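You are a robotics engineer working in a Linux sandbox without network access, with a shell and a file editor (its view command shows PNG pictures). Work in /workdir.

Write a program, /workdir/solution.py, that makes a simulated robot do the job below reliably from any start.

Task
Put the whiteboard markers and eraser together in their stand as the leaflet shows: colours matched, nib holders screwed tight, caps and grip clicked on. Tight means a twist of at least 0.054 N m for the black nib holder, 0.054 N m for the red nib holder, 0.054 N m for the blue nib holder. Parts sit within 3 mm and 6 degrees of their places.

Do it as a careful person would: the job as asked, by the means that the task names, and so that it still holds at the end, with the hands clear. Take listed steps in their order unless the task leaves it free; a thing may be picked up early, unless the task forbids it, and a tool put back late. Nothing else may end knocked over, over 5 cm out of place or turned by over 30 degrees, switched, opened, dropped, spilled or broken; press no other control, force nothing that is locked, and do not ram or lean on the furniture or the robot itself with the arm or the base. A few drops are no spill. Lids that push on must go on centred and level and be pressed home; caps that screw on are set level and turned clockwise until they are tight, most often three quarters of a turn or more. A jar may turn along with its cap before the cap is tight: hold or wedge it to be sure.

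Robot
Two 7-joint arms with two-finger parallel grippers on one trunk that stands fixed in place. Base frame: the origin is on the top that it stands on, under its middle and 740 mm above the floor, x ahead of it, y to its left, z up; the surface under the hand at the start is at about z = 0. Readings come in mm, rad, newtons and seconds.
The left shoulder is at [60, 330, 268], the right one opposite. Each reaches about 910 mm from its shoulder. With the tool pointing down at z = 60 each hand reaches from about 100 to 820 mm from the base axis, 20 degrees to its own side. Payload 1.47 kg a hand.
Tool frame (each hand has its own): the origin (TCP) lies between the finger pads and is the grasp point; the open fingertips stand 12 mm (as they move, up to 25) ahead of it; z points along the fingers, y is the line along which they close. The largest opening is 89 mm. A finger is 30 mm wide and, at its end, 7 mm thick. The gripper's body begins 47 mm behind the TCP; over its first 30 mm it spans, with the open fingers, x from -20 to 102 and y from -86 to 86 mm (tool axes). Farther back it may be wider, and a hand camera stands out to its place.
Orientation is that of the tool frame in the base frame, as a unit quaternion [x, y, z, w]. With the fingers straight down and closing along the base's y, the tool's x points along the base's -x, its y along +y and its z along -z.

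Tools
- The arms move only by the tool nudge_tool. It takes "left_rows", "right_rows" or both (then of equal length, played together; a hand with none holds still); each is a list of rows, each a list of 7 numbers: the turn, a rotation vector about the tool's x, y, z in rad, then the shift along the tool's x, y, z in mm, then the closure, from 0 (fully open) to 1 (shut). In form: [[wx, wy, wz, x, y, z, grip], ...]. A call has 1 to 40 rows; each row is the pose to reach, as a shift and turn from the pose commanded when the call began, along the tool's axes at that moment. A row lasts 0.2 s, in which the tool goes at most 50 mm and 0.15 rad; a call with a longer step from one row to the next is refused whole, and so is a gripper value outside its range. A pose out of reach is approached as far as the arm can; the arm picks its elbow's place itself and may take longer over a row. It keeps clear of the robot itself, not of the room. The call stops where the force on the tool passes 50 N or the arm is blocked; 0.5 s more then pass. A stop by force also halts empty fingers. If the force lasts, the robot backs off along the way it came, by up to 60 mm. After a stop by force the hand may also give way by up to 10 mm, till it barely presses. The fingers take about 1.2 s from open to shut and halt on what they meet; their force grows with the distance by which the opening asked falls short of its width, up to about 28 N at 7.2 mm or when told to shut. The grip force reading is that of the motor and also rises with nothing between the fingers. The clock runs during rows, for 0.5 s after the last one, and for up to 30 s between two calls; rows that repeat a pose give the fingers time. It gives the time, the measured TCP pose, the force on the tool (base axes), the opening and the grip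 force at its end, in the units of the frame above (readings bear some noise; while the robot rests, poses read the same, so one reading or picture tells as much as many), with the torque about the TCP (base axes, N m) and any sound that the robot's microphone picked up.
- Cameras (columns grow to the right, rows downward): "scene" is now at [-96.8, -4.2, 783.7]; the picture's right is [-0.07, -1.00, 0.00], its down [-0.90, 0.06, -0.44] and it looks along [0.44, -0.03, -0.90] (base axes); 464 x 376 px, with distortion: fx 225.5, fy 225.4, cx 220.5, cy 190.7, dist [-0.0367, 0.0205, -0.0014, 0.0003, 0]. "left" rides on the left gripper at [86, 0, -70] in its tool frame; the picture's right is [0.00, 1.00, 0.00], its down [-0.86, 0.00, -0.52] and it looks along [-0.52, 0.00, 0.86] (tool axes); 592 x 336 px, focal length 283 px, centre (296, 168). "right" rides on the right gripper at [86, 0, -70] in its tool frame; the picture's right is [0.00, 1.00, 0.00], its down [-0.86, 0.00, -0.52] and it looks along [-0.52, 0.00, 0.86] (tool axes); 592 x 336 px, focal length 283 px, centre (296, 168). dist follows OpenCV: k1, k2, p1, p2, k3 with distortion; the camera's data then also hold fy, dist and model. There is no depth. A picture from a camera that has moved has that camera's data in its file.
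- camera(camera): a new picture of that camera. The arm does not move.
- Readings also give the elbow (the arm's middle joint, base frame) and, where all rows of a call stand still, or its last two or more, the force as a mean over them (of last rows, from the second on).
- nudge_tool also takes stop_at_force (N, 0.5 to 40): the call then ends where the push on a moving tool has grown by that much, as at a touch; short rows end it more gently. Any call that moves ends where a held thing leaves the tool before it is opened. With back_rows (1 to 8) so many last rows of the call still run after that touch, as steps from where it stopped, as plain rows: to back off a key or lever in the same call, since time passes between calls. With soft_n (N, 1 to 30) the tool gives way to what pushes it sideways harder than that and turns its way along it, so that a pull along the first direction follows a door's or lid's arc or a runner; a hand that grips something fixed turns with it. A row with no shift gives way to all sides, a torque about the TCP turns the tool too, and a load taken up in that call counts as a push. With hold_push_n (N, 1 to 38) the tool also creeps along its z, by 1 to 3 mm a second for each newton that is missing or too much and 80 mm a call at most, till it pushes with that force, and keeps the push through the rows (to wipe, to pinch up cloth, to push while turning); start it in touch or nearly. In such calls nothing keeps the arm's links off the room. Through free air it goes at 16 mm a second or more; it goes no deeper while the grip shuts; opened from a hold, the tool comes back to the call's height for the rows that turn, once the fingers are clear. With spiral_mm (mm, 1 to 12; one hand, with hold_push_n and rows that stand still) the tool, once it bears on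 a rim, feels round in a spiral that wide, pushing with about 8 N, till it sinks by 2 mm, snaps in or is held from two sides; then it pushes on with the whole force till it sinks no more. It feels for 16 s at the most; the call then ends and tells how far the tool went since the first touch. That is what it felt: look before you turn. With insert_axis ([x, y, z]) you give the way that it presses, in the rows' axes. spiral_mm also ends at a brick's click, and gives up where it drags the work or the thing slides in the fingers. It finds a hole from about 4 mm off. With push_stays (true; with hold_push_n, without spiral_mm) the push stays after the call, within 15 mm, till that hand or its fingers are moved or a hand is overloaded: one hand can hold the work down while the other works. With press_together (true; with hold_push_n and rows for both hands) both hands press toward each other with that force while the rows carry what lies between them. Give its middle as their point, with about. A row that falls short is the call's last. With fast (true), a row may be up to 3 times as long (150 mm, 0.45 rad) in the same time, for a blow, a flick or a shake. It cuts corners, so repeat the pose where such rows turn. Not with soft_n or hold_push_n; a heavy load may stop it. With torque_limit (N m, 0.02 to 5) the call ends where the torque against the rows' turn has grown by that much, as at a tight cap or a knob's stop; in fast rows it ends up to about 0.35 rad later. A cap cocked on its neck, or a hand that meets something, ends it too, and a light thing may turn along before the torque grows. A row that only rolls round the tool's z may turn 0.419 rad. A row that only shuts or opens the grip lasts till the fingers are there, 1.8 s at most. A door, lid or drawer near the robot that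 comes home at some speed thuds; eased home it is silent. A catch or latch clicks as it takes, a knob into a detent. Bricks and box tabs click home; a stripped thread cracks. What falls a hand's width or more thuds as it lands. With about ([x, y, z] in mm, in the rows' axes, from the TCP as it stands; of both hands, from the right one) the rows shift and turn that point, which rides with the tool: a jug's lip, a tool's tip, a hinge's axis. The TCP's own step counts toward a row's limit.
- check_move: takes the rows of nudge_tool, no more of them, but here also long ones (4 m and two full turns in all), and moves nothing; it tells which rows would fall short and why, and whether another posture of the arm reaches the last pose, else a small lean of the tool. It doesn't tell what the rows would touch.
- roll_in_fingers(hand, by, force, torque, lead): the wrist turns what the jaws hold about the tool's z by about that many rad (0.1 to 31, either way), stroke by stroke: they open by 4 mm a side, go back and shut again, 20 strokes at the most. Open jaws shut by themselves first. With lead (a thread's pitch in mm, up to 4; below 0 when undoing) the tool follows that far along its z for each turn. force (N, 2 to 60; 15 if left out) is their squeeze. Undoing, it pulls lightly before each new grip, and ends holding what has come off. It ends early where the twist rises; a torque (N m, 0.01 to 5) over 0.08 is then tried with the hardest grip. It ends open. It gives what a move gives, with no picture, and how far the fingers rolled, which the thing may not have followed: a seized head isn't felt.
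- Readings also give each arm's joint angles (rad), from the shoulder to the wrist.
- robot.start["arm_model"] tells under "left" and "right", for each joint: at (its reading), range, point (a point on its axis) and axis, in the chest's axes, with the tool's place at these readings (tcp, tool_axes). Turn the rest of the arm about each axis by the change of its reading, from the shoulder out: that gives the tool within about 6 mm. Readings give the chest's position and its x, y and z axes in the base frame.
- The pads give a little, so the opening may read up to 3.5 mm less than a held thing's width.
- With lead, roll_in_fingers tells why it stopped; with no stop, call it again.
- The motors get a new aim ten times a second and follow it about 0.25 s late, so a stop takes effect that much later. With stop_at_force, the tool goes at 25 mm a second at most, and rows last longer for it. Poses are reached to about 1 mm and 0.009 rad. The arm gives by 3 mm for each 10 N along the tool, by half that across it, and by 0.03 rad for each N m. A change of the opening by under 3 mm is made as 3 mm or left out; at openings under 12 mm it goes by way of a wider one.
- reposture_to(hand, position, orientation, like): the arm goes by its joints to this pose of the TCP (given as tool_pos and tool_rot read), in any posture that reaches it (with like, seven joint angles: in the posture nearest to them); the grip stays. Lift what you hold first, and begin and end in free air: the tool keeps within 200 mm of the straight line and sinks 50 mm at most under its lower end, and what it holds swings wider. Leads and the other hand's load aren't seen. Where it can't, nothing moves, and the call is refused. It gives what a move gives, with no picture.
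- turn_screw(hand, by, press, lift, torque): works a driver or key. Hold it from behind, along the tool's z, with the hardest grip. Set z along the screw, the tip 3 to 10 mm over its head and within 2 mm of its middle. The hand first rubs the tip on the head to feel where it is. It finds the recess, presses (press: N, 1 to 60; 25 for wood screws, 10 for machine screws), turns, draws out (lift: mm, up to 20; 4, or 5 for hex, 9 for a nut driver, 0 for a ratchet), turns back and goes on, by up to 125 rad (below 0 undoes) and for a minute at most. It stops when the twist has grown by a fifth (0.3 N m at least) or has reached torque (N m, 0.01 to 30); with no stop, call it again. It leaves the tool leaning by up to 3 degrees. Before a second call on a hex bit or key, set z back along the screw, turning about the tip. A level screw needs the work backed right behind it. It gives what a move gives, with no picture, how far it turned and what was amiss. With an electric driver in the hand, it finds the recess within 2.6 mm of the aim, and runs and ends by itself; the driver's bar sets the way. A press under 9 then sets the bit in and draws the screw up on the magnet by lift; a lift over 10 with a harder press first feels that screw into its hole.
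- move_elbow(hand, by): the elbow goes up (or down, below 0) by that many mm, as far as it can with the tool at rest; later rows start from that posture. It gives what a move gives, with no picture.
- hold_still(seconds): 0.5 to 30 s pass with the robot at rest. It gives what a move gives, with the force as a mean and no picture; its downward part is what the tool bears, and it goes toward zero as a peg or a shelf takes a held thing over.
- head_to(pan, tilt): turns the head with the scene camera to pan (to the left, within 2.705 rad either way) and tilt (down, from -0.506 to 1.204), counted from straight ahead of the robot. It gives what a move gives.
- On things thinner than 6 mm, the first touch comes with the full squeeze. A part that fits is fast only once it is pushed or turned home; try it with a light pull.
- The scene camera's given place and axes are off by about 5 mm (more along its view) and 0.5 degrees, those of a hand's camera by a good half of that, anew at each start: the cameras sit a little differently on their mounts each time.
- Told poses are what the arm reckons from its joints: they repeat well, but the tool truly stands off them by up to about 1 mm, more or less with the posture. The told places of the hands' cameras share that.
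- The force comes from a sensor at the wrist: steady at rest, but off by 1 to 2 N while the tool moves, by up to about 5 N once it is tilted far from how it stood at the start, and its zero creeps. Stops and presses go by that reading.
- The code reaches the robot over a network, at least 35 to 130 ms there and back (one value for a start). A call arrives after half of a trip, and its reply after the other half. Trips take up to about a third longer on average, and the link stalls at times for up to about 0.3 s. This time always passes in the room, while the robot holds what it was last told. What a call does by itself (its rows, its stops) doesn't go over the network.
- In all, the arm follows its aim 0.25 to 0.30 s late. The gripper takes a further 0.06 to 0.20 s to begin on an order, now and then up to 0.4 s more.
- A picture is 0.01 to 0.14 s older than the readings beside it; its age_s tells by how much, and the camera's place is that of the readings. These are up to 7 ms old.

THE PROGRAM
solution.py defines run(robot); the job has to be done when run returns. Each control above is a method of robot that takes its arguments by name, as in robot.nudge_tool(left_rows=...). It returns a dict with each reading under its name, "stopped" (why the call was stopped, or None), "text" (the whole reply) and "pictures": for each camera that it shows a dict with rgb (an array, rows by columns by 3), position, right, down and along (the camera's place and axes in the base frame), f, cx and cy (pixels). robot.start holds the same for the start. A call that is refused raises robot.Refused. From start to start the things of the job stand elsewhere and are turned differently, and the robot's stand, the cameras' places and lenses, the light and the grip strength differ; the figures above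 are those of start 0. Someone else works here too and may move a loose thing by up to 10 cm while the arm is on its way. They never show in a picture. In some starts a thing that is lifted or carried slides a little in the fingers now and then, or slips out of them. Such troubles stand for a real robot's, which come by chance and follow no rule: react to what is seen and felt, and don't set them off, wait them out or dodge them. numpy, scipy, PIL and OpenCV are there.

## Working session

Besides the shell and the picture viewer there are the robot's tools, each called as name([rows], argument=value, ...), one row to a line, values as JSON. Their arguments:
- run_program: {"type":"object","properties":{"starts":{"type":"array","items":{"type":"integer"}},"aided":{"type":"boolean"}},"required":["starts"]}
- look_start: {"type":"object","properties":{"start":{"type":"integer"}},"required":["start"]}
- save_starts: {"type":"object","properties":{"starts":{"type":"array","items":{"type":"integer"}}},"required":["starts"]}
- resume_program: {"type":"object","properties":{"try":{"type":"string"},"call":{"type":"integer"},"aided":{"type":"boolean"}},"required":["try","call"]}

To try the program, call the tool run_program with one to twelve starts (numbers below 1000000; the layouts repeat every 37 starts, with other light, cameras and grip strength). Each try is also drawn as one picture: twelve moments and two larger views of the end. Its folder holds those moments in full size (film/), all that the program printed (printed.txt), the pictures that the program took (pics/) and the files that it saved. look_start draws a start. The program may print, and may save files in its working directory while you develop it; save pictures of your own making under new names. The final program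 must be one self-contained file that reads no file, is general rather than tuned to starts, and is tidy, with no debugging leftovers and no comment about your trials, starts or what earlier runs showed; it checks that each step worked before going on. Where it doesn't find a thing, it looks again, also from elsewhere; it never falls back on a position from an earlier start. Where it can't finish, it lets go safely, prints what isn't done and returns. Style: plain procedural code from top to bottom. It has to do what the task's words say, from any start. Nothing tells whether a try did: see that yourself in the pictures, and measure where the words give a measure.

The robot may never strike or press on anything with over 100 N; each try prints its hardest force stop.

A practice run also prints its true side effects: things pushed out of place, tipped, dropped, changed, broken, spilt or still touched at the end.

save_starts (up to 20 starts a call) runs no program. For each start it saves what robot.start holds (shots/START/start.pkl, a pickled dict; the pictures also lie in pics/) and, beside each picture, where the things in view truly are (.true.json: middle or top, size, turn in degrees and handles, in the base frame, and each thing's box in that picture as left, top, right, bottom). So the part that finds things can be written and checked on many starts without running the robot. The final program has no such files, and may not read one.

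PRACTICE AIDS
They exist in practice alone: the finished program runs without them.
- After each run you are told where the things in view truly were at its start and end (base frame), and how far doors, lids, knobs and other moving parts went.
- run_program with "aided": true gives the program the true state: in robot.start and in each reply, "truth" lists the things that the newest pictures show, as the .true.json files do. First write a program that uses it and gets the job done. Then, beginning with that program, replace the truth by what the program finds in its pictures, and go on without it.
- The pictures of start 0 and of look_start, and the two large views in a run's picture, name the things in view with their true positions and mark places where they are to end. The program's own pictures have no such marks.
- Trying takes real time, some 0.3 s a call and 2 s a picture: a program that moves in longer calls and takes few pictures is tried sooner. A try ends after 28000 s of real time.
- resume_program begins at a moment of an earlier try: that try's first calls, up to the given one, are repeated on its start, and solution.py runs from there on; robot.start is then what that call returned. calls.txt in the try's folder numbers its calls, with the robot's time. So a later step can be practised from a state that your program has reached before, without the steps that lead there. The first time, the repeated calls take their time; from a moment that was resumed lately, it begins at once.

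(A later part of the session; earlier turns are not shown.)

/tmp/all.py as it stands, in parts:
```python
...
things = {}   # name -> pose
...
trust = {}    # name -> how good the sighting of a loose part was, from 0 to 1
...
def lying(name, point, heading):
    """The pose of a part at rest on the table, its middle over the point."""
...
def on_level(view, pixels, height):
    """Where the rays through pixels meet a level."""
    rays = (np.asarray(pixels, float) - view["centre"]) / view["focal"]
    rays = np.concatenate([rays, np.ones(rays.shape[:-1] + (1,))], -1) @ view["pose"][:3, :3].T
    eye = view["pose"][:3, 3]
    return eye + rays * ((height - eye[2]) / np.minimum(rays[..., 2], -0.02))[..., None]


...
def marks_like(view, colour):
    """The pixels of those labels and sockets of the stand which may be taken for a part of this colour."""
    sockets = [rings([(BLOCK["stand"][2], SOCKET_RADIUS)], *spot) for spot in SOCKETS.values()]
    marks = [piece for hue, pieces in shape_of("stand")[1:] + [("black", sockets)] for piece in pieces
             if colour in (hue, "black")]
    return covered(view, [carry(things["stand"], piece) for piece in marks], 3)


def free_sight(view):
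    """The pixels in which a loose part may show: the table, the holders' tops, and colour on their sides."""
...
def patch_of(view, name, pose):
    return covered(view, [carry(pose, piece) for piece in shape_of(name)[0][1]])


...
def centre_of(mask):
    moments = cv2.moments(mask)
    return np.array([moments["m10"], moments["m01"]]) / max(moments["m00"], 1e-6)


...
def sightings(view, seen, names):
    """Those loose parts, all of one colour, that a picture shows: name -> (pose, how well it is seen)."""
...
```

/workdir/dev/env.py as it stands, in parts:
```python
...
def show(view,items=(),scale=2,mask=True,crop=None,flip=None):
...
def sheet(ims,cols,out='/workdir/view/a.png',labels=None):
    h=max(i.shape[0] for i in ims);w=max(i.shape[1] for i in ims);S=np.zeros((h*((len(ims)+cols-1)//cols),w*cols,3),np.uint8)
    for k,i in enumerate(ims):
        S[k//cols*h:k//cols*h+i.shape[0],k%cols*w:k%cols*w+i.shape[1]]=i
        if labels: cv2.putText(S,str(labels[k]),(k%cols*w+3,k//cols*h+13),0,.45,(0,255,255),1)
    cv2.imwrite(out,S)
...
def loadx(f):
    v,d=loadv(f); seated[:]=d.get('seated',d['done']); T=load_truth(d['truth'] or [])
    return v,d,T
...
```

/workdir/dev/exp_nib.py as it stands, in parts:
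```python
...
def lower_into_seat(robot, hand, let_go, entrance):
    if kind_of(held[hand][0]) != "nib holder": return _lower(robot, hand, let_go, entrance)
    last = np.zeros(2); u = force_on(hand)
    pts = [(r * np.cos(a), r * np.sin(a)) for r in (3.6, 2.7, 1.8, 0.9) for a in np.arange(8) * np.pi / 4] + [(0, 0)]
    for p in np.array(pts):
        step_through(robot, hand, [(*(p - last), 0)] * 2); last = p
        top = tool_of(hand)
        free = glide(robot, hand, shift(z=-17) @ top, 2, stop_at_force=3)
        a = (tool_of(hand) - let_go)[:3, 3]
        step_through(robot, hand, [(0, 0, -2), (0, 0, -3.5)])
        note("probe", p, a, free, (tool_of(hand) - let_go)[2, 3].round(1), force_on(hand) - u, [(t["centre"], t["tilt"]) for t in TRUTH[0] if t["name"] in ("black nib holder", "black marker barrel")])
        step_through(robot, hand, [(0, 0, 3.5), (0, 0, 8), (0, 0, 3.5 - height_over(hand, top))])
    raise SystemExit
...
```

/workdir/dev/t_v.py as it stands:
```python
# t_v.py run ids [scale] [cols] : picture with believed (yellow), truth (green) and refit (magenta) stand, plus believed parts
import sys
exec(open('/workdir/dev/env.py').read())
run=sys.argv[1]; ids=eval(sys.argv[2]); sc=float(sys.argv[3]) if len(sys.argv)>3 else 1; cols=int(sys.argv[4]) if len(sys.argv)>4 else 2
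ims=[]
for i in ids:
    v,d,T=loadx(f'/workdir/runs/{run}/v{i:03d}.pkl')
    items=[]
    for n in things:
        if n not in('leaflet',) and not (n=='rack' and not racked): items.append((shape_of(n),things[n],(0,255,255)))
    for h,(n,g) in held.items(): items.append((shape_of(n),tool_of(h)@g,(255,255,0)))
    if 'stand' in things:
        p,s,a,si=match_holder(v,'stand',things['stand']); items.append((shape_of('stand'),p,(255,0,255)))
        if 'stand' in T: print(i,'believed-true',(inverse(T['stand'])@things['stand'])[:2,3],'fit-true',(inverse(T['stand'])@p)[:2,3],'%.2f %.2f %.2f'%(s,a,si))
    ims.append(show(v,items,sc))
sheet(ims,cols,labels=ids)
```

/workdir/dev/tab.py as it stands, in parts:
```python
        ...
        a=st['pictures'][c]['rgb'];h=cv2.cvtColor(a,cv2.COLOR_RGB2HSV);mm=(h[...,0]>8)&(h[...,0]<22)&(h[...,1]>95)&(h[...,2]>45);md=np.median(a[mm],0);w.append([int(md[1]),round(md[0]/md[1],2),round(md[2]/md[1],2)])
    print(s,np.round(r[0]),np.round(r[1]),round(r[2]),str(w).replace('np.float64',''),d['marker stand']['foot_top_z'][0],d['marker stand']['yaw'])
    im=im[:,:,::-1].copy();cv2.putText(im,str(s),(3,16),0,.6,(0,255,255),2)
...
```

View /workdir/view/a.png

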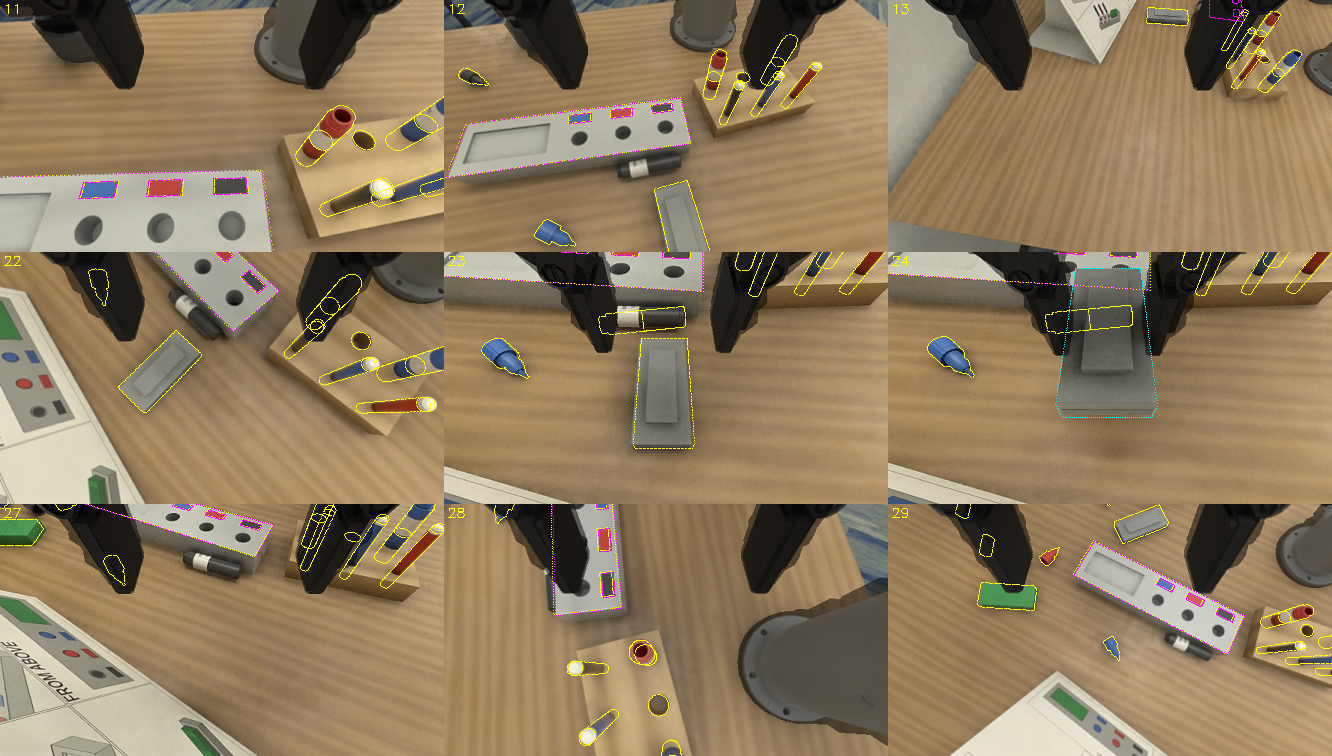

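```bash
cd /workdir; grep -vE "bear| hard|turned|stroke|follow|find black barrel|hollow| tap " runs/062_start897/log.txt | sed 's/np.float64//g; s/  */ /g' | awk '$1>1231 && $1<1560' | grep -vE "noted (pad|grip|red|black|blue (cap|nib))" | awk '/hold/{n++; if(n%12!=1) next} {print}' | cut -c1-120 | head -70
```

```text
1231.5 find blue cartridge spot [425. 75. 10.] doubt 1612
1234.9 picture 127 right
1234.9 shown blue cartridge 0.00
1234.9 find blue cartridge spot [ 450. -100. 10.] doubt 1536
1237.4 picture 128 right
1237.4 shown blue cartridge 0.18
1237.4 noted blue cartridge ['[-9.3 0.3 -0. ]'] r 232 
1237.4 plan blue cartridge None (0.45, (0.42), (0.25))
1255.2 picture 129 left
1255.2 shown blue cartridge 0.05
1255.2 noted blue cartridge ['[ 0.2 -0.7 -0. ]'] r 189 
1255.2 moved blue cartridge [481.44 75.81 6. ] [403.44 66.19 6. ]
1255.2 plan blue cartridge None (0.0, (0.59), (0.59))
1258.4 picture 130 left
1258.4 shown blue cartridge 0.07
1258.4 noted blue cartridge ['[ 0.1 -0.9 -0. ]'] r 184 
1264.0 gripped blue cartridge left 11.5 [-0.53 -0.02 -0.14] [0.1 0.3 0.2]
1273.8 picture 131 left
1273.8 bare 0.001 16001.0
1281.8 laid blue cartridge [ 541.92 -143.36 6. ]
1281.8 plan blue cartridge right (0.0, (0.51), (0.45))
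1300.0 picture 132 right
1300.0 shown blue cartridge 0.99
1300.0 tracked blue cartridge 0.8455882352941176 0.9927007299270073
1300.0 noted blue cartridge ['[0.1 0.2 0. ]'] r 187 
1306.3 gripped blue cartridge right 11.8 [-0.12 0.37 0.2 ] [ 0.4 0. -0.1]
1314.0 picture 133 right
1317.9 down cartridge True [-0.06 0.34 56.64] [-0.2 -0.2 1.7] 11.8
1339.4 hold blue cartridge [ 1.3 -0.55 2.49] 4 w 11.8 nudge_tool
1357.5 hold blue cartridge [ 2.81 -0.52 2.25] 5 w 11.8 nudge_tool
1358.3 picture 134 right
1362.5 down cartridge True [-0.34 0.32 56.44] [ 0.4 -0.1 1.3] 11.8
1376.1 hold blue cartridge [ 3.76 -1.75 2.95] 7 w 11.8 nudge_tool
1395.0 hold blue cartridge [ 3.16 -3.04 3.06] 8 w 11.8 nudge_tool
1402.9 picture 135 right
1404.6 picture 136 right
1413.4 down cartridge False [-1.57 0.5 -0.46] [-2.3 1.1 0.8] 11.8
1417.9 picture 137 right
1417.9 shown blue cartridge 0.00
1422.4 picture 138 right
1422.4 shown blue cartridge 0.00
1422.4 NOT IN PLACE blue cartridge
1422.4 find blue cartridge spot [325. 75. 10.] doubt 1615
1436.6 picture 139 left
1436.6 shown blue cartridge 0.05
1436.6 find blue cartridge spot [150. 75. 10.] doubt 1492
1440.1 picture 140 left
1440.1 shown blue cartridge 0.00
1440.1 shown blue cartridge 1.00
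1440.1 noted blue cartridge ['[ 2.7 14.1 -18. ]'] r 271 
1440.1 plan blue cartridge right (0.6, (0.55), (0.68))
1461.3 picture 141 right
1461.3 tracked blue cartridge 0.6060606060606061 0.9428571428571428
1461.3 noted blue cartridge ['[ 6.5 4.1 -18. ]'] r 198 
1461.3 moved blue cartridge [249.07 117.08 6. ] [255.23 96.73 6. ]
1461.3 plan blue cartridge right (0.0, (0.38), (0.41))
1466.8 picture 142 right
1466.8 tracked blue cartridge 0.5 0.9927007299270073
1466.8 noted blue cartridge ['[ 8.6 2.9 -18. ]'] r 188 
1472.7 gripped blue cartridge right 11.8 [ 0.42 -0.11 0.2 ] [ 0.4 -0.1 -0.3]
1474.5 hold blue cartridge [ -3.3 -0.14 -19.26] 27 w 11.8 nudge_tool
1481.3 picture 143 right
1489.5 down cartridge False [-0.08 0.7 0.04] [ 0. -0.2 -0.1] 11.8
1493.3 picture 144 right
1493.3 shown blue cartridge 0.96
1493.3 ===== black cartridge
1511.5 picture 145 left
1522.3 * nudge_tool None ['heard: thud']
1522.3 hold red nib holder [-103.8 -24.83 181.39] 21 w 28.9 nudge_tool
1523.7 off the way left the held thing left the tool [ 0.35 0.11 0.51 2.12 -0.45 1.29 -1.52] [ 0.37 0.11 0.48 2.12 -0.45
```

```bash
cd /workdir; python dev/t_v.py 062_start897 "[132,133,136,137,140,142,143,144,145]" 0.75 3 | tail -1; python - <<'EOF' 2>&1 | tail -12
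exec(open('/workdir/dev/env.py').read())
for i in (133,136,137,140,142,143,144,145):
    v,d,T=loadx(f'/workdir/runs/062_start897/v{i:03d}.pkl')
    print(i,[(t['name'][:9],t['centre'],t['tilt']) for t in d['truth'] if t['name'] in('blue ink cartridge','blue marker barrel')])
EOF
```

```text
145 believed-true [ 0.53 -0.19] fit-true [-0.09  0.76] 0.97 1.00 0.03
133 [('blue mark', [286.0, 77.0, 51.0], 0), ('blue ink ', [286.0, 80.0, 156.0], 1)]
136 [('blue mark', [287.0, 78.0, 51.0], 0), ('blue ink ', [280.0, 78.0, 157.0], 8)]
137 [('blue mark', [286.0, 77.0, 51.0], 0), ('blue ink ', [205.0, 88.0, 24.0], 117)]
140 [('blue mark', [286.0, 77.0, 51.0], 0), ('blue ink ', [205.0, 88.0, 24.0], 117)]
142 [('blue mark', [286.0, 77.0, 51.0], 0), ('blue ink ', [205.0, 88.0, 24.0], 117)]
143 [('blue mark', [286.0, 77.0, 51.0], 0), ('blue ink ', [303.0, 67.0, 164.0], 27)]
144 [('blue mark', [286.0, 77.0, 51.0], 0), ('blue ink ', [302.0, 66.0, 79.0], 19)]
145 [('blue mark', [286.0, 77.0, 51.0], 0), ('blue ink ', [302.0, 66.0, 79.0], 19)]
```

View /workdir/view/a.png

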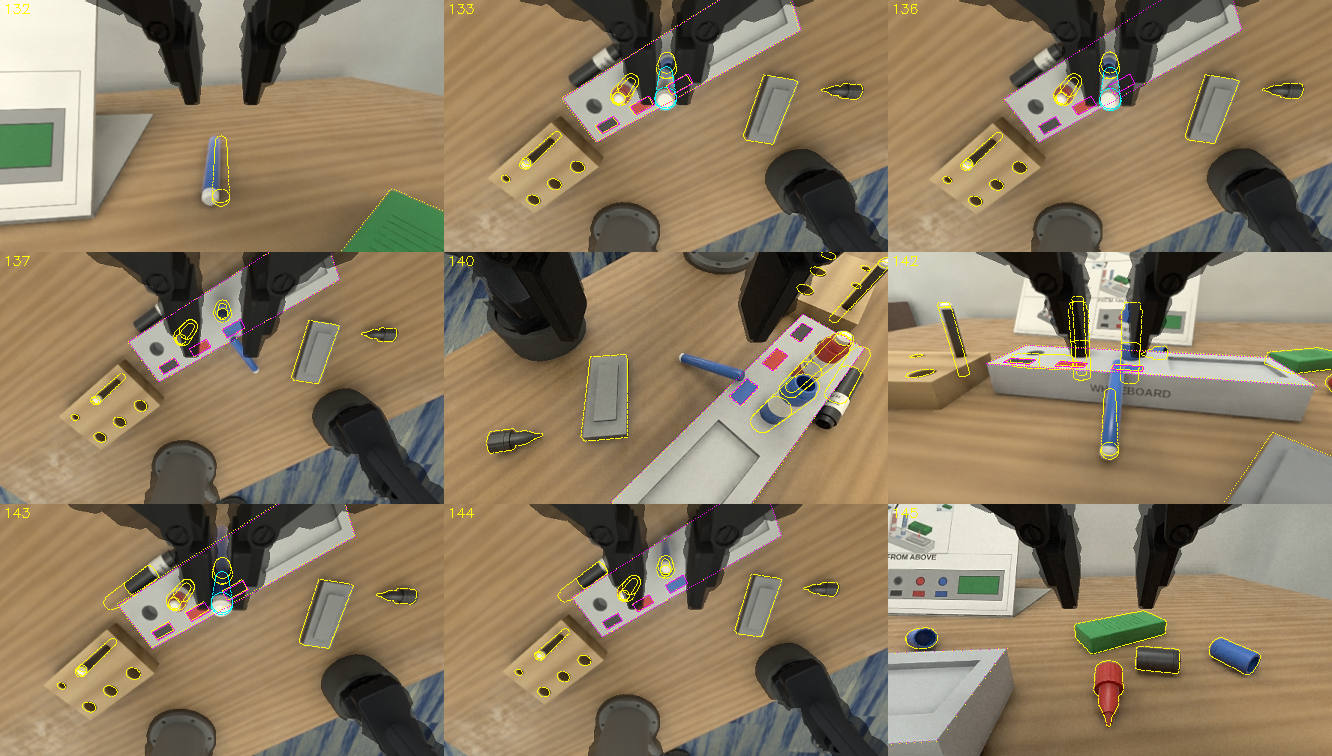

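```bash
cd /workdir; grep -vE "bear| hard|turned|stroke|follow|hollow (pad|grip)| tap |picture" runs/062_start893/log.txt | sed 's/np.float64//g; s/  */ /g' | grep -vE "noted (pad|grip|black|blue|red nib)" | awk '/===== red cap/{p=1;k++} /===== (blue cap|pad)/{p=0} p&&k==1' | awk '/hold/{n++; if(n%12!=1) next} {print}' | cut -c1-125 | head -75; grep DROPS runs/062_start893/log.txt | cut -c1-300
```

```text
1466.0 ===== red cap
1475.9 hollow red cap -0.27 0.82
1475.9 noted red cap ['[-2.1 0.9 -0.5]'] r 190 oriented 
1491.4 hollow red cap 0.23 -0.77
1491.4 noted red cap ['[-1.7 -0.2 -0.5]'] r 162 oriented 
1497.6 gripped red cap left 20.7 [-0.13 0.13 -0.91] [0.3 0.7 0.1]
1504.0 hold red cap [-2. 0.08 -0.27] 86 w 20.7 reposture_to
1505.5 bare 0.000 4498.0
1514.7 laid red cap [ 260. -130. 0.]
1514.7 FLIPPED red cap
1514.7 find red cap spot [ 275. -150. 10.] doubt 1614
1518.2 hollow red cap 0.00 -0.95
1518.2 noted red cap ? r 266 
1518.2 plan red cap left (0.0, (0.09), (0.3))
1522.2 hollow red cap 0.00 -0.89
1522.2 noted red cap ? r 188 
1527.4 gripped red cap left 20.7 [-0.04 -0.26 -0.3 ] [-0.4 0.4 -0.2]
1531.6 bare 0.000 16369.0
1539.7 laid red cap [ 260. -130. 0.]
1539.7 plan red cap left (0.0, (0.05), (0.29))
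1541.7 hollow red cap 0.00 -0.89
1541.7 noted red cap ['[-1.4 1.7 -0. ]'] r 188 
1541.7 moved red cap [ 260. -130. 0.] [ 260.57 -129.3 -0. ]
1541.7 plan red cap left (0.0, (0.05), (0.29))
1543.2 hollow red cap 0.00 -0.89
1543.2 noted red cap ['[-1.4 1.7 -0. ]'] r 188 
1550.3 gripped red cap left 20.7 [-0.22 -0.24 -0.3 ] [-0.1 0.4 -0.2]
1558.7 hold red cap [ 0.99 0.18 -0.29] 180 w 20.7 nudge_tool
1558.7 down cap True [ 0.1 -0.71 25.3 ] [0. 0.4 0.5] 20.7
1577.1 hold red cap [ 1.22 0.45 -0.39] 180 w 20.7 nudge_tool
1596.0 hold red cap [ 1.09 -0.48 -0.5 ] 180 w 20.7 nudge_tool
1602.8 down cap True [ 0.01 -0.28 25.2 ] [0. 0.2 0.7] 20.7
1613.3 hold red cap [ 1.42 0.49 -0.4 ] 180 w 20.7 nudge_tool
1623.0 down cap True [ 2.01 6.02 10.3 ] [0.2 1.1 0.1] 20.7
1625.6 down cap True [ 2.01 6.82 -0.8 ] [0.4 2.2 0.8] 20.7
1628.4 * nudge_tool None ['heard: thud']
1638.8 press red cap [ 0.15 0.34 -3.8 ] [-0.2 -0.1 0. ]
1644.0 shown red cap 0.00
1645.5 shown red cap 0.00
1645.5 NOT IN PLACE red cap
1645.5 find red cap spot [175. -75. 10.] doubt 1619
1649.3 find red cap spot [ 50. 100. 10.] doubt 1486
1662.9 hollow red cap 0.45 -0.55
1662.9 noted red cap ['[-0.6 -0.1 -0.5]'] r 295 oriented 
1662.9 plan red cap None (0.0, (0.05), (0.29))
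1673.8 tracked red cap 0.9411764705882353 0.39080459770114945
1678.4 rake red cap [2.74 3.3 5.41] [0. 0.7 0.9] [ 1.01 44.99 0. ] [-0.52 -0.66 -0.54]
1681.0 raked red cap [2.93 3.01 5.91] [-0.2 0.5 0.6]
1682.6 find red cap spot [75. 75. 10.] doubt 1616
1694.8 hollow red cap 0.42 -0.58
1694.8 noted red cap ['[ 0.1 -0.5 -0.5]'] r 293 oriented 
1694.8 plan red cap None (0.0, (0.05), (0.29))
1708.3 tracked red cap 0.0 0.07777777777777778
1712.7 rake red cap [2.31 4.45 6.01] [-0.3 0.6 0.9] [ 1.32 44.98 0. ] [-0.4 -0.74 -0.54]
1715.1 raked red cap [2.4 4.17 5.81] [0. 0.4 0.9]
1716.7 find red cap spot [75. 75. 10.] doubt 1616
1726.6 hollow red cap 0.55 -0.65
1726.6 noted red cap ['[ 0.2 0. -0.5]'] r 298 oriented 
1726.6 plan red cap None (0.0, (0.05), (0.29))
1734.7 tracked red cap 0.0 0.08888888888888889
1739.1 rake red cap [2.57 4.1 6.41] [0. 0.3 0.5] [ 2.08 44.95 0. ] [-0.39 -0.75 -0.54]
1741.7 raked red cap [2.88 4.55 6.11] [0. 0.6 0.5]
1743.3 find red cap spot [75. 75. 10.] doubt 1616
1753.5 hollow red cap 0.44 -0.58
1753.5 noted red cap ['[-0. 0.3 -0.5]'] r 291 oriented 
1753.5 plan red cap None (0.0, (0.05), (0.29))
1762.7 tracked red cap 0.0 0.05555555555555555
1767.4 rake red cap [3.05 4.29 6.21] [0. 0.4 1. ] [-0.57 45. 0. ] [-0.44 -0.72 -0.54]
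1769.8 raked red cap [2.42 4.19 6.31] [0.1 0.5 1.1]
1771.3 find red cap spot [75. 75. 10.] doubt 1616
1778.7 hollow red cap 0.35 -0.62
1778.7 noted red cap ['[-0.1 0.2 -0.5]'] r 294 oriented 
1778.7 plan red cap None (0.0, (0.05), (0.29))
1786.5 tracked red cap 0.9130434782608695 0.26136363636363635
1790.9 rake red cap [2.4 4.59 6.61] [-0.1 0.4 1. ] [-0.62 45. 0. ] [-0.43 -0.72 -0.54]
   0.0 DROPS {'black barrel': 1, 'blue cartridge': 1, 'black nib holder': 2, 'blue nib holder': 1, 'black cap': 3, 'blue cap': 2, 'grip': 3} ['red cap']
```

```bash
cd /workdir; cat src/20_clearance.py; grep -nE "^(MAST|FEET|COLUMN|GUARDED|POLE)" -A6 src/10_geometry.py | cut -c1-150 | head -60; grep -n "shunned" src/30_motion.py src/20_clearance.py
```

```text
# -------------------------------------------------------------------------------------- clearance
# A solid is a box with rounded edges, packed as one row: middle, axes, half sizes, radius.

def solid(pose, half, radius=0.0):
    return np.concatenate([pose[:3, 3], pose[:3, :3].ravel(), half, [radius]])


def rod(start, end, radius):
    start, end = np.array(start, float), np.array(end, float)
    along = end - start
    axes = rotation_z(heading_of(along)) @ rotation_y(np.arctan2(np.hypot(*along[:2]), along[2]))
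    return solid(frame((start + end) / 2, axes), (0, 0, np.linalg.norm(along) / 2), radius)


def gaps(points, solids):
    """Signed distances, points by solids."""
    axes = solids[:, 3:12].reshape(-1, 3, 3)
    local = points @ np.hstack(axes) - np.einsum("mi,mij->mj", solids[:, :3], axes).ravel()
    over = abs(local).reshape(len(points), -1, 3) - solids[:, 12:15]
    deepest = np.maximum(np.maximum(over[..., 0], over[..., 1]), over[..., 2])
    outside = np.maximum(over, 0)
    return np.sqrt(np.einsum("nmi,nmi->nm", outside, outside)) + np.minimum(deepest, 0) - solids[:, 15]


POLE = np.array([(-3.0, 0, 120), (-175, 0, 780)])
MAST = np.array([rod(*POLE, 20), solid(shift(-2, 0, 22), (16, 16, 0), 27),
                 rod((-2, 0, 40), (-2, 0, 85), 36), solid(shift(-12, 0, 110), (78, 16, 6), 8),
                 solid(shift(-145, 0, 790), (30, 30, 10), 50)])
FEET = np.array([part for x, y, _ in SHOULDER.values()
                 for part in (solid(shift(x, y, -30), (12, 12, 0), 56), rod((x, y, 25), (x - 85, y, 25), 24))])
# Zones round an arm's base that the robot keeps its hands out of: middle and half length in x, radius, bottom, top.
GUARDED = np.array([(-6, 24, 66, 31, 88), (0, 7, 62, 88, 300)])
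COLUMN = {hand: rod(shoulder - 225 * UP, shoulder, 52)[None] for hand, shoulder in SHOULDER.items()}


def solids_of(name):
    kind, pose = kind_of(name), things[name]
    if kind == "leaflet":
        depth, height = LEAFLET_TOP
        board = pose @ shift(depth / 2, 0, height / 2) @ tip_over(np.arctan2(depth, height))
        return [solid(board, (3, LEAFLET_WIDTH / 2, np.hypot(depth, height) / 2), 8),
                solid(pose @ shift(0.75 * LEAFLET_FOOT, 0, 60), (LEAFLET_FOOT / 4, LEAFLET_WIDTH / 2, 60), 8)]
    if kind in BLOCK:
        half, doubt = np.array(BLOCK[kind]) / 2, 2.5 * (kind == "rack")
        return [solid(pose @ shift(z=half[2] - doubt), half, 1.5 + doubt)]
    radius = thickness_of(name) / 2
    return [solid(pose @ shift(z=length_of(name) / 2), (0, 0, length_of(name) / 2 - radius / 2), radius + 1.5)]


def obstacles(skip=(), cautious=True):
    """The solids of all that is known; while a tall thing is missing, it may be anywhere on the table."""
    rows = [row for name in things if name not in skip for row in solids_of(name)]
    unknown = cautious and bool(missing_holders())
    return np.array(rows + [solid(shift(z=150 * unknown - 500), (5000, 5000, 500))] + room.get("walls", []))


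def fingertips(width):
    """How far the fingertips stand ahead of the TCP."""
    return np.interp(width, (0, 21, 45, 62, FULLY_OPEN), (24.7, 25.3, 23.6, 20.9, 12.5))


def hand_balls(width, load=None):
    """Balls over the gripper and its load, in the tool frame: x, y, z, radius, room to keep."""
    tips, half = fingertips(width), width / 2
    finger = [(x, half + 3.5, tips - 3.5, 3.5, 0) for x in (-11.5, -4, 4, 11.5)]
    finger += [(x, half + 4, tips - 11, 4, 0) for x in (-11, 0, 11)]
    finger += [(x, half + 6, tips - back, 6.5, 1) for x in (-9, 9) for back in (22, 33, 44)]
    root = np.array([0, half + 13, tips - 54, 13, 3])
    knuckle = np.array([0, 43 + 0.37 * width, -37 - 0.35 * width, 13, 3])
    finger = np.array(finger + [root, (root + knuckle) / 2, knuckle])
    balls = [np.c_[PALM_BALLS, np.full(len(PALM_BALLS), 5)], finger, finger * (1, -1, 1, 1, 1)]
    if load:
        name, grasp = load
        if kind_of(name) in BLOCK:
            radius, spots = 10, [(x, y, 10) for x in (-41, -14, 14, 41) for y in (-13, 13)]
        else:
            radius = thickness_of(name) / 2
            spots = [(0, 0, z) for z in np.linspace(radius, length_of(name) - radius, 6)]
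        balls.append(np.c_[carry(grasp, spots), np.tile((radius, 0), (len(spots), 1))])
    return np.vstack(balls)


def hand_room(pose, balls, solids):
    """The least gap between the gripper alone and the solids, the mast and the arms' bases."""
    points = carry(pose, balls[:, :3])
    gap = gaps(points, np.vstack([solids, MAST, FEET])) - (balls[:, 3] + balls[:, 4])[:, None]
    (x, y, z), (middle, half, radius, low, high) = points.T[..., None], GUARDED.T
    base_x, base_y, _ = SHOULDER["left"]
    across = np.hypot(np.maximum(abs(x - base_x - middle) - half, 0), abs(y) - base_y) - radius
    return min(gap.min(), (np.maximum(across, np.maximum(low - z, z - high)) - balls[:, 3:4]).min())


def arm_balls(hand, many, balls):
    """The centres (postures by balls by 3), radii and links of the balls over an arm and its hand."""
    origins, frames = forward(hand, many)
    links = np.r_[ARM_BALLS[:, 0], np.full(len(balls), 7)].astype(int)
    local = np.vstack([ARM_BALLS[:, 1:4] * (1, -SIDE[hand], 1), balls[:, :3]])
    centres = origins[:, links] + np.einsum("nbij,bj->nbi", frames[:, links], local)
    return centres, np.r_[ARM_BALLS[:, 4], balls[:, 3]], links


def arm_solids(hand, joints=None):
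    balls = np.vstack([PALM_BALLS, [(0, y, z, 36) for y in (-42, 42) for z in (-50, -8)]])
    posture = joints_of(hand) if joints is None else joints
    centres, radii, _ = arm_balls(hand, posture[None], balls)
    return np.array([solid(frame(centre), (0, 0, 0), radius) for centre, radius in zip(centres[0], radii)])


def least_gap(centres, radii, solids):
    """For each posture, the least gap between its balls and the solids."""
    middle = centres.mean(0)
    reach = np.linalg.norm(centres - middle, axis=2).max(0) + radii + 50
    close = gaps(middle, solids) < reach[:, None]
    if not close.any():
        return np.full(len(centres), 50.0)
    chosen = close.any(1)
    gap = gaps(centres[:, chosen].reshape(-1, 3), solids[close.any(0)]).min(1)
    return np.minimum((gap.reshape(len(centres), -1) - radii[chosen]).min(1), 50)


def clearances(hand, many, balls, solids, other_arm, caution=1.0):
    """For each posture, the room that is left beyond the margins: to the things, the mast, the other arm and itself."""
    centres, radii, links = arm_balls(hand, many, balls)
    margins = np.r_[np.where(ARM_BALLS[:, 0] > 1, caution * LINK_MARGIN, 0), balls[:, 4]]
    moving = links > 0
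    to_room = least_gap(centres[:, moving], (radii + margins)[moving], solids)
    to_mast = least_gap(centres[:, moving], radii[moving], np.vstack([MAST, FEET])) - caution * MAST_MARGIN
    coarse, radii = (links < 7) | (radii > 12), radii + 6 * (radii < 15)
    to_other = least_gap(centres[:, moving], radii[moving], other_arm)
    tested = coarse | (np.arange(len(links)) % 3 == 0)
    first, second = np.nonzero((links[:, None] - links[None] >= 3) & tested[:, None])
    between = np.linalg.norm(centres[:, first] - centres[:, second], axis=2) - radii[first] - radii[second]
    near_wrist = (links[first] == 7) & (links[second] == 4)
    to_self = (between + 18 * near_wrist).min(1)
    return np.c_[to_room, to_mast, np.c_[to_other, to_self] - caution * BODY_MARGIN]


src/30_motion.py:216:    for _, arm, chain, way in shunned:
```

```bash
cd /workdir; grep -E "picture|rake " runs/062_start893/log.txt | awk '$1>1515 && $1<1800' | awk '{printf "%s:%s%s ", $1,$3,substr($4,1,1)}'; echo; grep -E " rake red" runs/062_start893/log.txt | sed 's/  */ /g' | cut -c1-120 | tail -n +6 | head -20; grep -E "\* nudge" runs/062_start893/log.txt | awk '$1>1662 && $1<1720' | cut -c1-200
```

```text
1518.2:128l 1522.2:129l 1531.6:130l 1541.7:131l 1543.2:132l 1556.0:133l 1599.2:134l 1632.6:135l 1640.4:136l 1644.0:137l 1645.5:138l 1649.3:139l 1662.9:140r 1673.8:141r 1678.4:redc 1694.8:142r 1708.3:143r 1712.7:redc 1726.6:144r 1734.7:145r 1739.1:redc 1753.5:146r 1762.7:147r 1767.4:redc 1778.7:148r 1786.5:149r 1790.9:redc 
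1814.8 rake red cap [1.76 3.96 6.31] [-0.1 0.4 1. ] [ 0.15 45. 0. ] [-0.4 -0.74 -0.54]
1839.5 rake red cap [2.36 3.75 6.01] [-0.3 0.6 0.8] [-0.84 44.99 0. ] [-0.42 -0.73 -0.54]
1866.6 rake red cap [3.04 4.85 7.61] [0. 0.5 0.9] [ 2.07 44.95 0. ] [-0.48 -0.69 -0.54]
1895.6 rake red cap [1.75 4.06 6.31] [0. 0.2 0.7] [ 2.56 44.93 0. ] [-0.35 -0.76 -0.54]
1916.9 rake red cap [ 2.11 4.64 10.99] [0.4 0.2 0.9] [-1.37 44.98 0. ] [-0.19 -0.62 -0.76]
1936.2 rake red cap [2.09 4.43 7.51] [0.1 0.4 0.6] [-0.73 44.99 0. ] [-0.33 -0.78 -0.54]
1962.0 rake red cap [2.09 5.74 9.01] [0.1 0.5 0.7] [ 3.81 44.84 0. ] [-0.3 -0.78 -0.54]
2116.3 rake red cap [2.46 3.37 6.31] [-0.3 0.2 0.7] [ 1.58 44.97 0. ] [-0.47 -0.7 -0.54]
2147.4 rake red cap [1.97 4.05 6.31] [-0.1 -0.1 0.8] [ 2.96 44.9 0. ] [-0.37 -0.76 -0.54]
2175.1 rake red cap [1.88 3.81 6.11] [ 0.5 -0.3 0.7] [ 0.5 45. 0. ] [-0.4 -0.74 -0.54]
2198.1 rake red cap [ 2.79 5.23 12.99] [ 0.2 -0.3 0.7] [ 1.23 44.98 0. ] [-0.31 -0.56 -0.76]
2218.3 rake red cap [3.36 3.79 6.11] [-0.1 0. 0.6] [-0.08 45. 0. ] [-0.49 -0.68 -0.54]
2243.1 rake red cap [ 2.05 4.91 13.39] [0.1 0.2 0.8] [ 0.99 44.99 0. ] [-0.29 -0.58 -0.76]
2264.3 rake red cap [3.5 4.66 6.91] [0.2 0.3 0.8] [ 4.83 44.74 0. ] [-0.47 -0.7 -0.54]
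2297.8 rake red cap [1.15 4.39 5.91] [0.3 0.1 0.7] [-0.58 45. 0. ] [-0.34 -0.77 -0.54]
2325.3 rake red cap [2.69 4.53 5.41] [0. 0. 0.6] [-0.68 44.99 0. ] [-0.36 -0.76 -0.54]
2355.5 rake red cap [2.14 5.68 7.91] [ 0.1 -0.1 0.6] [ 2.53 44.93 0. ] [-0.41 -0.73 -0.54]
2454.3 rake red cap [3.13 5.21 8.81] [0. 0.4 0.5] [ 4.58 44.77 0. ] [-0.42 -0.73 -0.54]
2475.5 rake red cap [2.92 4.72 7.21] [0.7 0.3 0.5] [-0.33 45. 0. ] [-0.47 -0.7 -0.54]
2497.7 rake red cap [3.52 3.75 5.91] [-0.2 0.4 0.6] [ 4.02 44.82 0. ] [-0.46 -0.71 -0.54]
```

```bash
cd /workdir; python dev/t_v.py 062_start893 "[128,129,140,141,142,149]" 1.1 2 | tail -1; python - <<'EOF' 2>&1 | tail -12
exec(open('/workdir/dev/env.py').read())
for i in (140,141,142,143,144,149,160):
    v,d,T=loadx(f'/workdir/runs/062_start893/v{i:03d}.pkl')
    print(i,[(t['centre'],t['tilt'],t['yaw']) for t in d['truth'] if t['name'] in('red marker cap',)], things.get('red cap',np.eye(4))[:3,2])
EOF
```

```text
149 believed-true [-0.74  0.47] fit-true [0.14 0.81] 0.99 1.00 0.34
140 [([63.0, 16.0, 11.0], 90, -2.0)] [0. 0. 1.]
141 [([63.0, 16.0, 11.0], 90, -2.0)] [-0.02 -1.   -0.  ]
142 [([63.0, 16.0, 11.0], 90, -2.0)] [0. 0. 1.]
143 [([63.0, 16.0, 11.0], 90, -2.0)] [-0.03 -1.   -0.  ]
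144 [([63.0, 16.0, 11.0], 90, -2.0)] [0. 0. 1.]
149 [([63.0, 16.0, 11.0], 90, -2.0)] [ 0.01 -1.   -0.  ]
160 [([63.0, 16.0, 11.0], 90, -2.0)] [0. 0. 1.]
```

View /workdir/view/a.png

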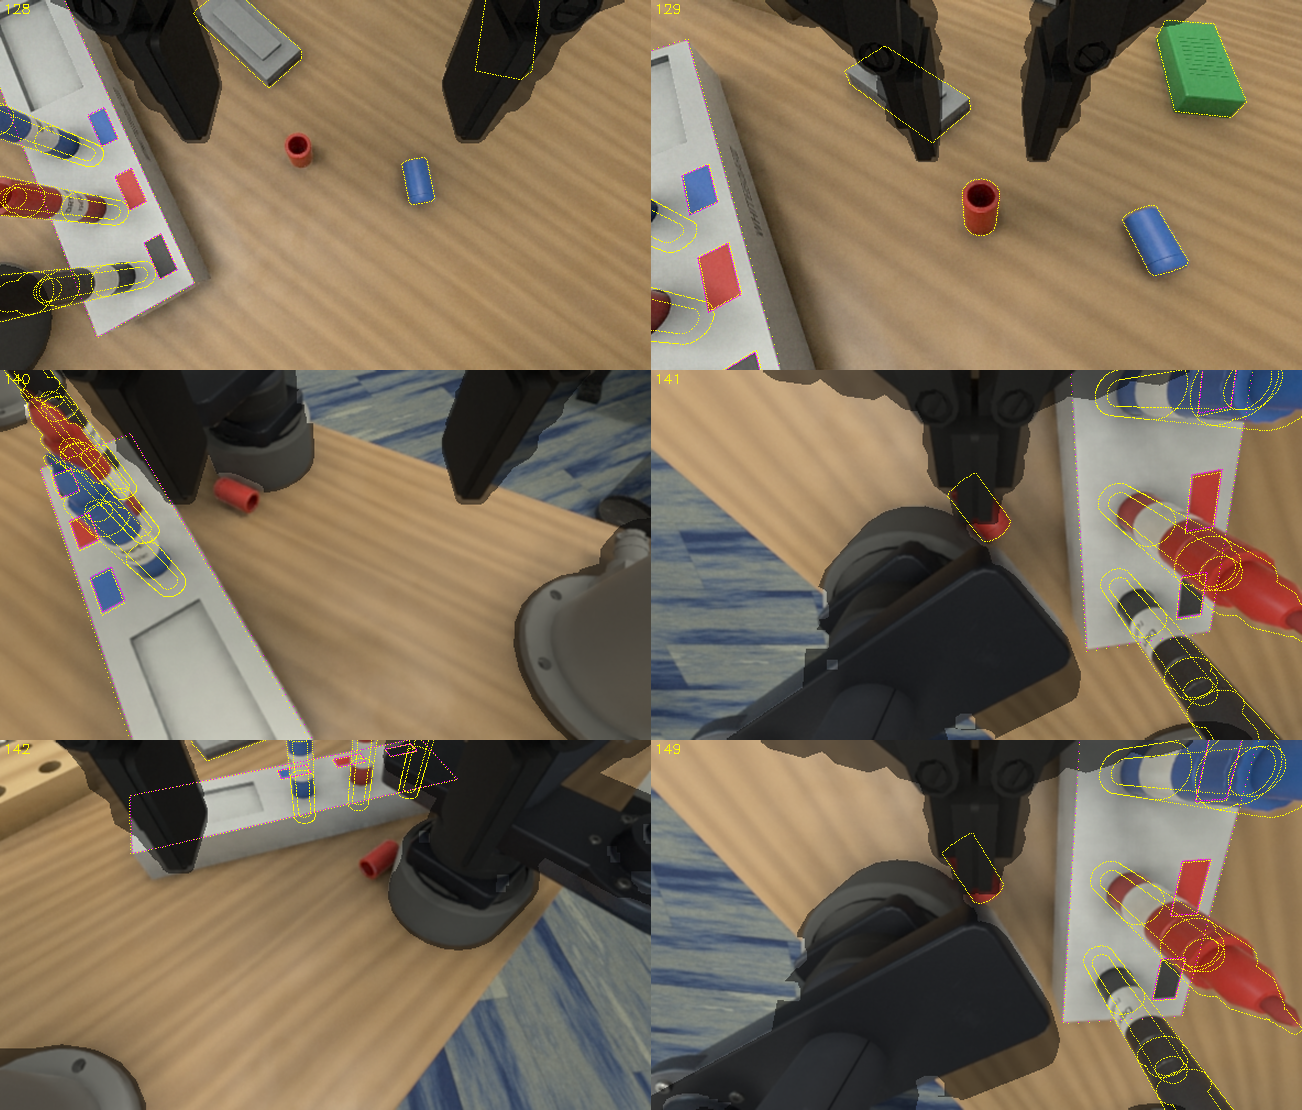

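```bash
cd /workdir; for s in 882 884 886 890 897; do echo "-- $s"; n=$(grep FLIPPED runs/062_start$s/log.txt | cut -d' ' -f3- | sed 's/FLIPPED //;s/^ *//'); awk '/FLIPPED/{p=1} /=====/{p=0} p' runs/062_start$s/log.txt | grep -E "FLIPPED|down cap|laid|LAST|thud|NOT IN|press|rake " | sed 's/  */ /g' | cut -c1-70 | head -14; done; grep -n "def lying" -B12 -A32 src/10_geometry.py
```

```text
-- 882
-- 884
 909.0 FLIPPED blue cap
 949.4 laid blue cap [380. -70. 0.]
 985.8 down cap True [ 0.22 0.7 25.8 ] [0.1 0.5 1.1] 20.7
1032.8 down cap True [-0.38 0.08 25.6 ] [ 0.7 -0.1 1.1] 20.7
1060.2 down cap True [-0.48 -7.52 11.2 ] [ 0.6 -1. 0.6] 20.7
1063.8 down cap True [-0.08 -8.52 -0.2 ] [ 0.6 -2.1 -0.6] 20.7
1066.7 * nudge_tool None ['heard: thud']
1076.0 NOT IN PLACE blue cap
1120.5 down cap True [ 0.06 1.31 12.49] [-0.1 -0.1 0. ] 20.4
1123.8 down cap True [-0.14 0.51 -4.41] [-0.1 -0.1 1.3] 20.4
1151.4 press blue cap [-0.02 -0.38 1. ] [ 0.6 -0.4 0.5]
-- 886
1257.8 FLIPPED red cap
1286.2 laid red cap [320. 170. 0.]
1306.9 down cap True [-0.57 -0.63 25.1 ] [0.7 0. 1.2] 20.4
1353.9 down cap True [ 0.41 0.19 25. ] [0. 0.2 0.7] 20.4
1385.2 down cap True [-6.89 0.99 8.6 ] [-2.5 0.5 -1.1] 20.4
1388.7 down cap True [-8.39 1.09 -1.1 ] [-1.7 -0.2 1. ] 20.4
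1390.0 * nudge_tool None ['heard: thud']
1397.9 NOT IN PLACE red cap
1420.5 rake red cap [-0.48 1.97 3.19] [-1.6 -1.2 1.5] [-31.12 -32.51 0
1465.5 rake red cap [-1.19 -1.59 3.11] [-0.3 -0.7 -0.1] [-31.19 -32.44
1520.1 rake red cap [-1.57 -1.15 3.01] [-0.4 -0.6 0.2] [-31.41 -32.22 
1581.9 rake red cap [-0.85 -2.13 3.11] [-0.7 -0.5 0.1] [-31.07 -32.56 
1624.2 rake red cap [0.44 3.3 3.51] [-1.6 -1.3 1.5] [-30.78 -32.83 0. 
1670.2 rake red cap [-1.19 -1.89 3.01] [-0.8 -0.6 0.3] [-30.64 -32.95 
-- 890
1153.6 FLIPPED red cap
1194.6 laid red cap [ 320. -190. 0.]
1216.3 down cap True [ 0.46 -0.88 25.5 ] [ 0. -0.2 0.7] 20.8
1261.4 down cap True [ 0.1 0.07 25.4 ] [-0.1 -0.1 0.4] 20.8
1283.7 down cap True [-6.4 -3.53 10.3 ] [-1.2 -0.3 0. ] 20.8
1287.1 down cap True [-7.1 -3.23 -0.5 ] [-1.8 -0.6 0.8] 20.8
1288.3 * nudge_tool None ['heard: thud']
1315.5 press red cap [-0.13 0.2 -3.6 ] [0.1 0.1 0.4]
1322.3 NOT IN PLACE red cap
1375.4 down cap True [-0.36 -0. 0.19] [-0.2 0.4 1.1] 20.8
1389.2 press red cap [-0. 0.9 1.4] [0. 0. 0.7]
-- 897
1898.8 FLIPPED red cap
1927.8 laid red cap [ 500. -130. 0.]
1956.9 down cap True [-0.65 0.7 25.7 ] [0.4 0.2 0.3] 20.7
2003.9 down cap True [-0.25 0.67 25.5 ] [0.1 0.5 1. ] 20.7
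2029.1 down cap True [-4.95 6.67 10.2 ] [-1.7 0.9 1.3] 20.7
2077.8 down cap True [ 0.16 0.36 25.4 ] [0.1 0.1 0.7] 20.4
2094.1 down cap True [5.26 1.66 0.2 ] [2.2 1.2 0.1] 20.4
2096.1 * nudge_tool None ['heard: thud']
2105.4 NOT IN PLACE red cap
2154.6 down cap True [-0.4 0.12 1.39] [0.2 0.5 1.6] 20.7
2183.3 press red cap [0.15 0.19 0.8 ] [0.1 0. 1. ]
206-    return pose[2, 2] > 0.9
207-
208-
209-def middle_of(name, pose=None):
210-    return carry(things[name] if pose is None else pose, (0, 0, length_of(name) / 2))
211-
212-
213-def waist_of(name):
214-    """The middle of a part's thickest piece."""
215-    return middle_of(name) if name in BLOCK else carry(things[name], (0, 0, PROFILE[kind_of(name)][0][1][0] / 2))
216-
217-
218:def lying(name, point, heading):
219-    """The pose of a part at rest on the table, its middle over the point."""
220-    kind = kind_of(name)
221-    if kind in BLOCK:
222-        return standing(point, heading)
223-    droop, height = (NIB_DROOP, 9.1) if kind == "nib holder" else (0.0, thickness_of(name) / 2)
224-    return (shift(point[0], point[1], height) @ spin(heading) @ tip_over(np.pi / 2 + droop)
225-            @ shift(z=-length_of(name) / 2))
226-
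227-
228-def standing(point, heading=0.0):
229-    return shift(point[0], point[1]) @ spin(heading)
230-
231-
232-def ways_to_rest(name, point, heading):
233-    """The poses in which a block may rest, its middle over the point: flat, on either end or side, upside down."""
234-    length, width, height = BLOCK[name]
235-    turns = [(np.eye(4), height)] + [(tip_over(angle), length) for angle in (np.pi / 2, -np.pi / 2)]
236-    turns += [(spin(angle) @ tip_over(np.pi / 2) @ spin(-angle), width) for angle in (np.pi / 2, -np.pi / 2)]
237-    turns += [(tip_over(np.pi), height)]
238-    return [standing(point, heading) @ shift(z=size / 2) @ turn @ shift(z=-height / 2) for turn, size in turns]
239-
240-
241-def level_of(name):
242-    """The height of what a part lies on."""
243-    if name in BLOCK:
244-        return middle_of(name)[2] - abs(things[name][2, :3]) @ BLOCK[name] / 2
245-    return middle_of(name)[2] - middle_of(name, lying(name, (0, 0), 0))[2]
246-
247-
248-def seat_of(name):
249-    """The pose in which a part has to end."""
250-    kind = kind_of(name)
```

```bash
cd /workdir; for s in 882 884 886 890 893 897; do echo "-- $s"; awk '/===== .* (barrel|cartridge)/{p=1} /===== .* (nib|cap)|===== (pad|grip)/{p=0} p' runs/062_start$s/log.txt | grep -E "DROP |down |laid|LAST|NOT IN|rake |on end|returned|find " | sed 's/  */ /g; s/\[ /[/g' | awk '{ if($2=="find") {f++} else { if(f) printf "(%d finds) ", f; f=0; if($2=="down") {gsub(/\]/,"",$7); printf "d%.0f ", $7} else if($2=="DROP") printf "\n  %s DROP %s %s z%s: ", $1,$3,$4,$7; else printf "%s ", $2} } END{print ""}' | cut -c1-220; done
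```

```text
-- 882
d27 d-0 d25 d1 d-0 d-0 
  197.1 DROP red cartridge z239.3]: (1 finds) on on d0 
  250.4 DROP blue cartridge z229.3]: (1 finds) on on d70 d0 
-- 884
d0 d0 d-0 
  131.3 DROP black cartridge z247.5]: (1 finds) returned d0 d-0 
-- 886
d29 d1 
  130.9 DROP red barrel z254.9]: (2 finds) d-1 d24 d-4 
  259.6 DROP black cartridge z172.7]: (1 finds) returned d66 d-0 
  319.2 DROP red cartridge z247.4]: (2 finds) laid d1 
  404.6 DROP blue cartridge z195.7]: (1 finds) d57 d51 d51 d56 d19 laid d-0 
-- 890
d1 
  111.0 DROP red barrel z138.3]: (1 finds) returned d19 d0 
  192.7 DROP blue barrel z311.9]: (1 finds) d28 d-0 d70 d0 (1 finds) laid laid rake (1 finds) rake (1 finds) rake (1 finds) rake (1 finds) rake (1 finds) d0 d0 
-- 893

  39.6 DROP black barrel z287.: (5 finds) d23 d-5 d17 d-5 d-5 LAST (16 finds) d28 d1 d0 d26 d-1 d0 d-0 
  483.0 DROP blue cartridge z247.1]: (1 finds) returned 
-- 897

  91.1 DROP black barrel z212.8]: (13 finds) on (1 finds) laid rake (30 finds) d0 d27 d-0 rake (40 finds) rake (28 finds) 
  1102.8 DROP red cartridge z246.9]: (1 finds) d56 d57 d0 
  1225.8 DROP blue cartridge z424.3]: (2 finds) laid d57 d56 d-0 NOT (2 finds) d0 rake (5 finds) rake (3 finds) rake 
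```

```bash
cd /workdir; cat > dev/t_bb.py <<'EOF'
# why is a lying black barrel not recognised
import sys
exec(open('/workdir/dev/env.py').read())
name='black barrel'; ims=[]
for i in (12,22,26,27,29):
    v,d,T=loadx(f'/workdir/runs/062_start897/v{i:03d}.pkl'); trust.clear(); things.pop(name,None)
    seen=free_sight(v)*(1-marks_like(v,'black'))
    c=[t['centre'] for t in d['truth'] if t['name']=='black marker barrel'][0]
    real=explain
    def explain(view,seen,blob,nm):
        r=real(view,seen,blob,nm); p=on_level(view,centre_of(blob),10)
        if np.linalg.norm(p-c)<70: print('  blob',p.round(),blob.sum().round(),'patch',patch_of(view,nm,lying(nm,p,0)).sum(),'score %.2f'%r[0])
        return r
    print(i,c); r=sightings(v,seen,[name]); explain=real
    a=show(v,[],3,crop=(c,130)); m=dict(v,rgb=np.dstack([v['maps']['black']*seen*2.4,v['maps']['black']*seen*2.4,seen*.8+0*seen]),seen=seen*0+1); b=show(m,[],3,crop=(c,130)); ims.append(np.vstack([a,b]))
sheet(ims,5)
EOF
python dev/t_bb.py 2>&1 | tail -20
```

```text
12 [336.0, 161.0, 10.0]
  blob [401. 171.  10.] 102.0 patch 1178.0 score 0.00
  blob [342. 163.  10.] 1106.0 patch 947.0 score 0.00
22 [336.0, 161.0, 10.0]
  blob [341. 183.  10.] 940.0 patch 1094.0 score 0.63
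  blob [336. 123.  10.] 277.0 patch 1109.0 score 0.00
26 [336.0, 161.0, 10.0]
  blob [343. 192.  10.] 3006.0 patch 4539.0 score 0.00
  blob [337. 115.  10.] 140.0 patch 1899.0 score 0.00
27 [336.0, 161.0, 10.0]
  blob [348. 168.  10.] 599.0 patch 834.0 score 0.00
29 [336.0, 161.0, 10.0]
  blob [342. 185.  10.] 379.0 patch 614.0 score 0.52
  blob [339. 128.  10.] 233.0 patch 564.0 score 0.49
```

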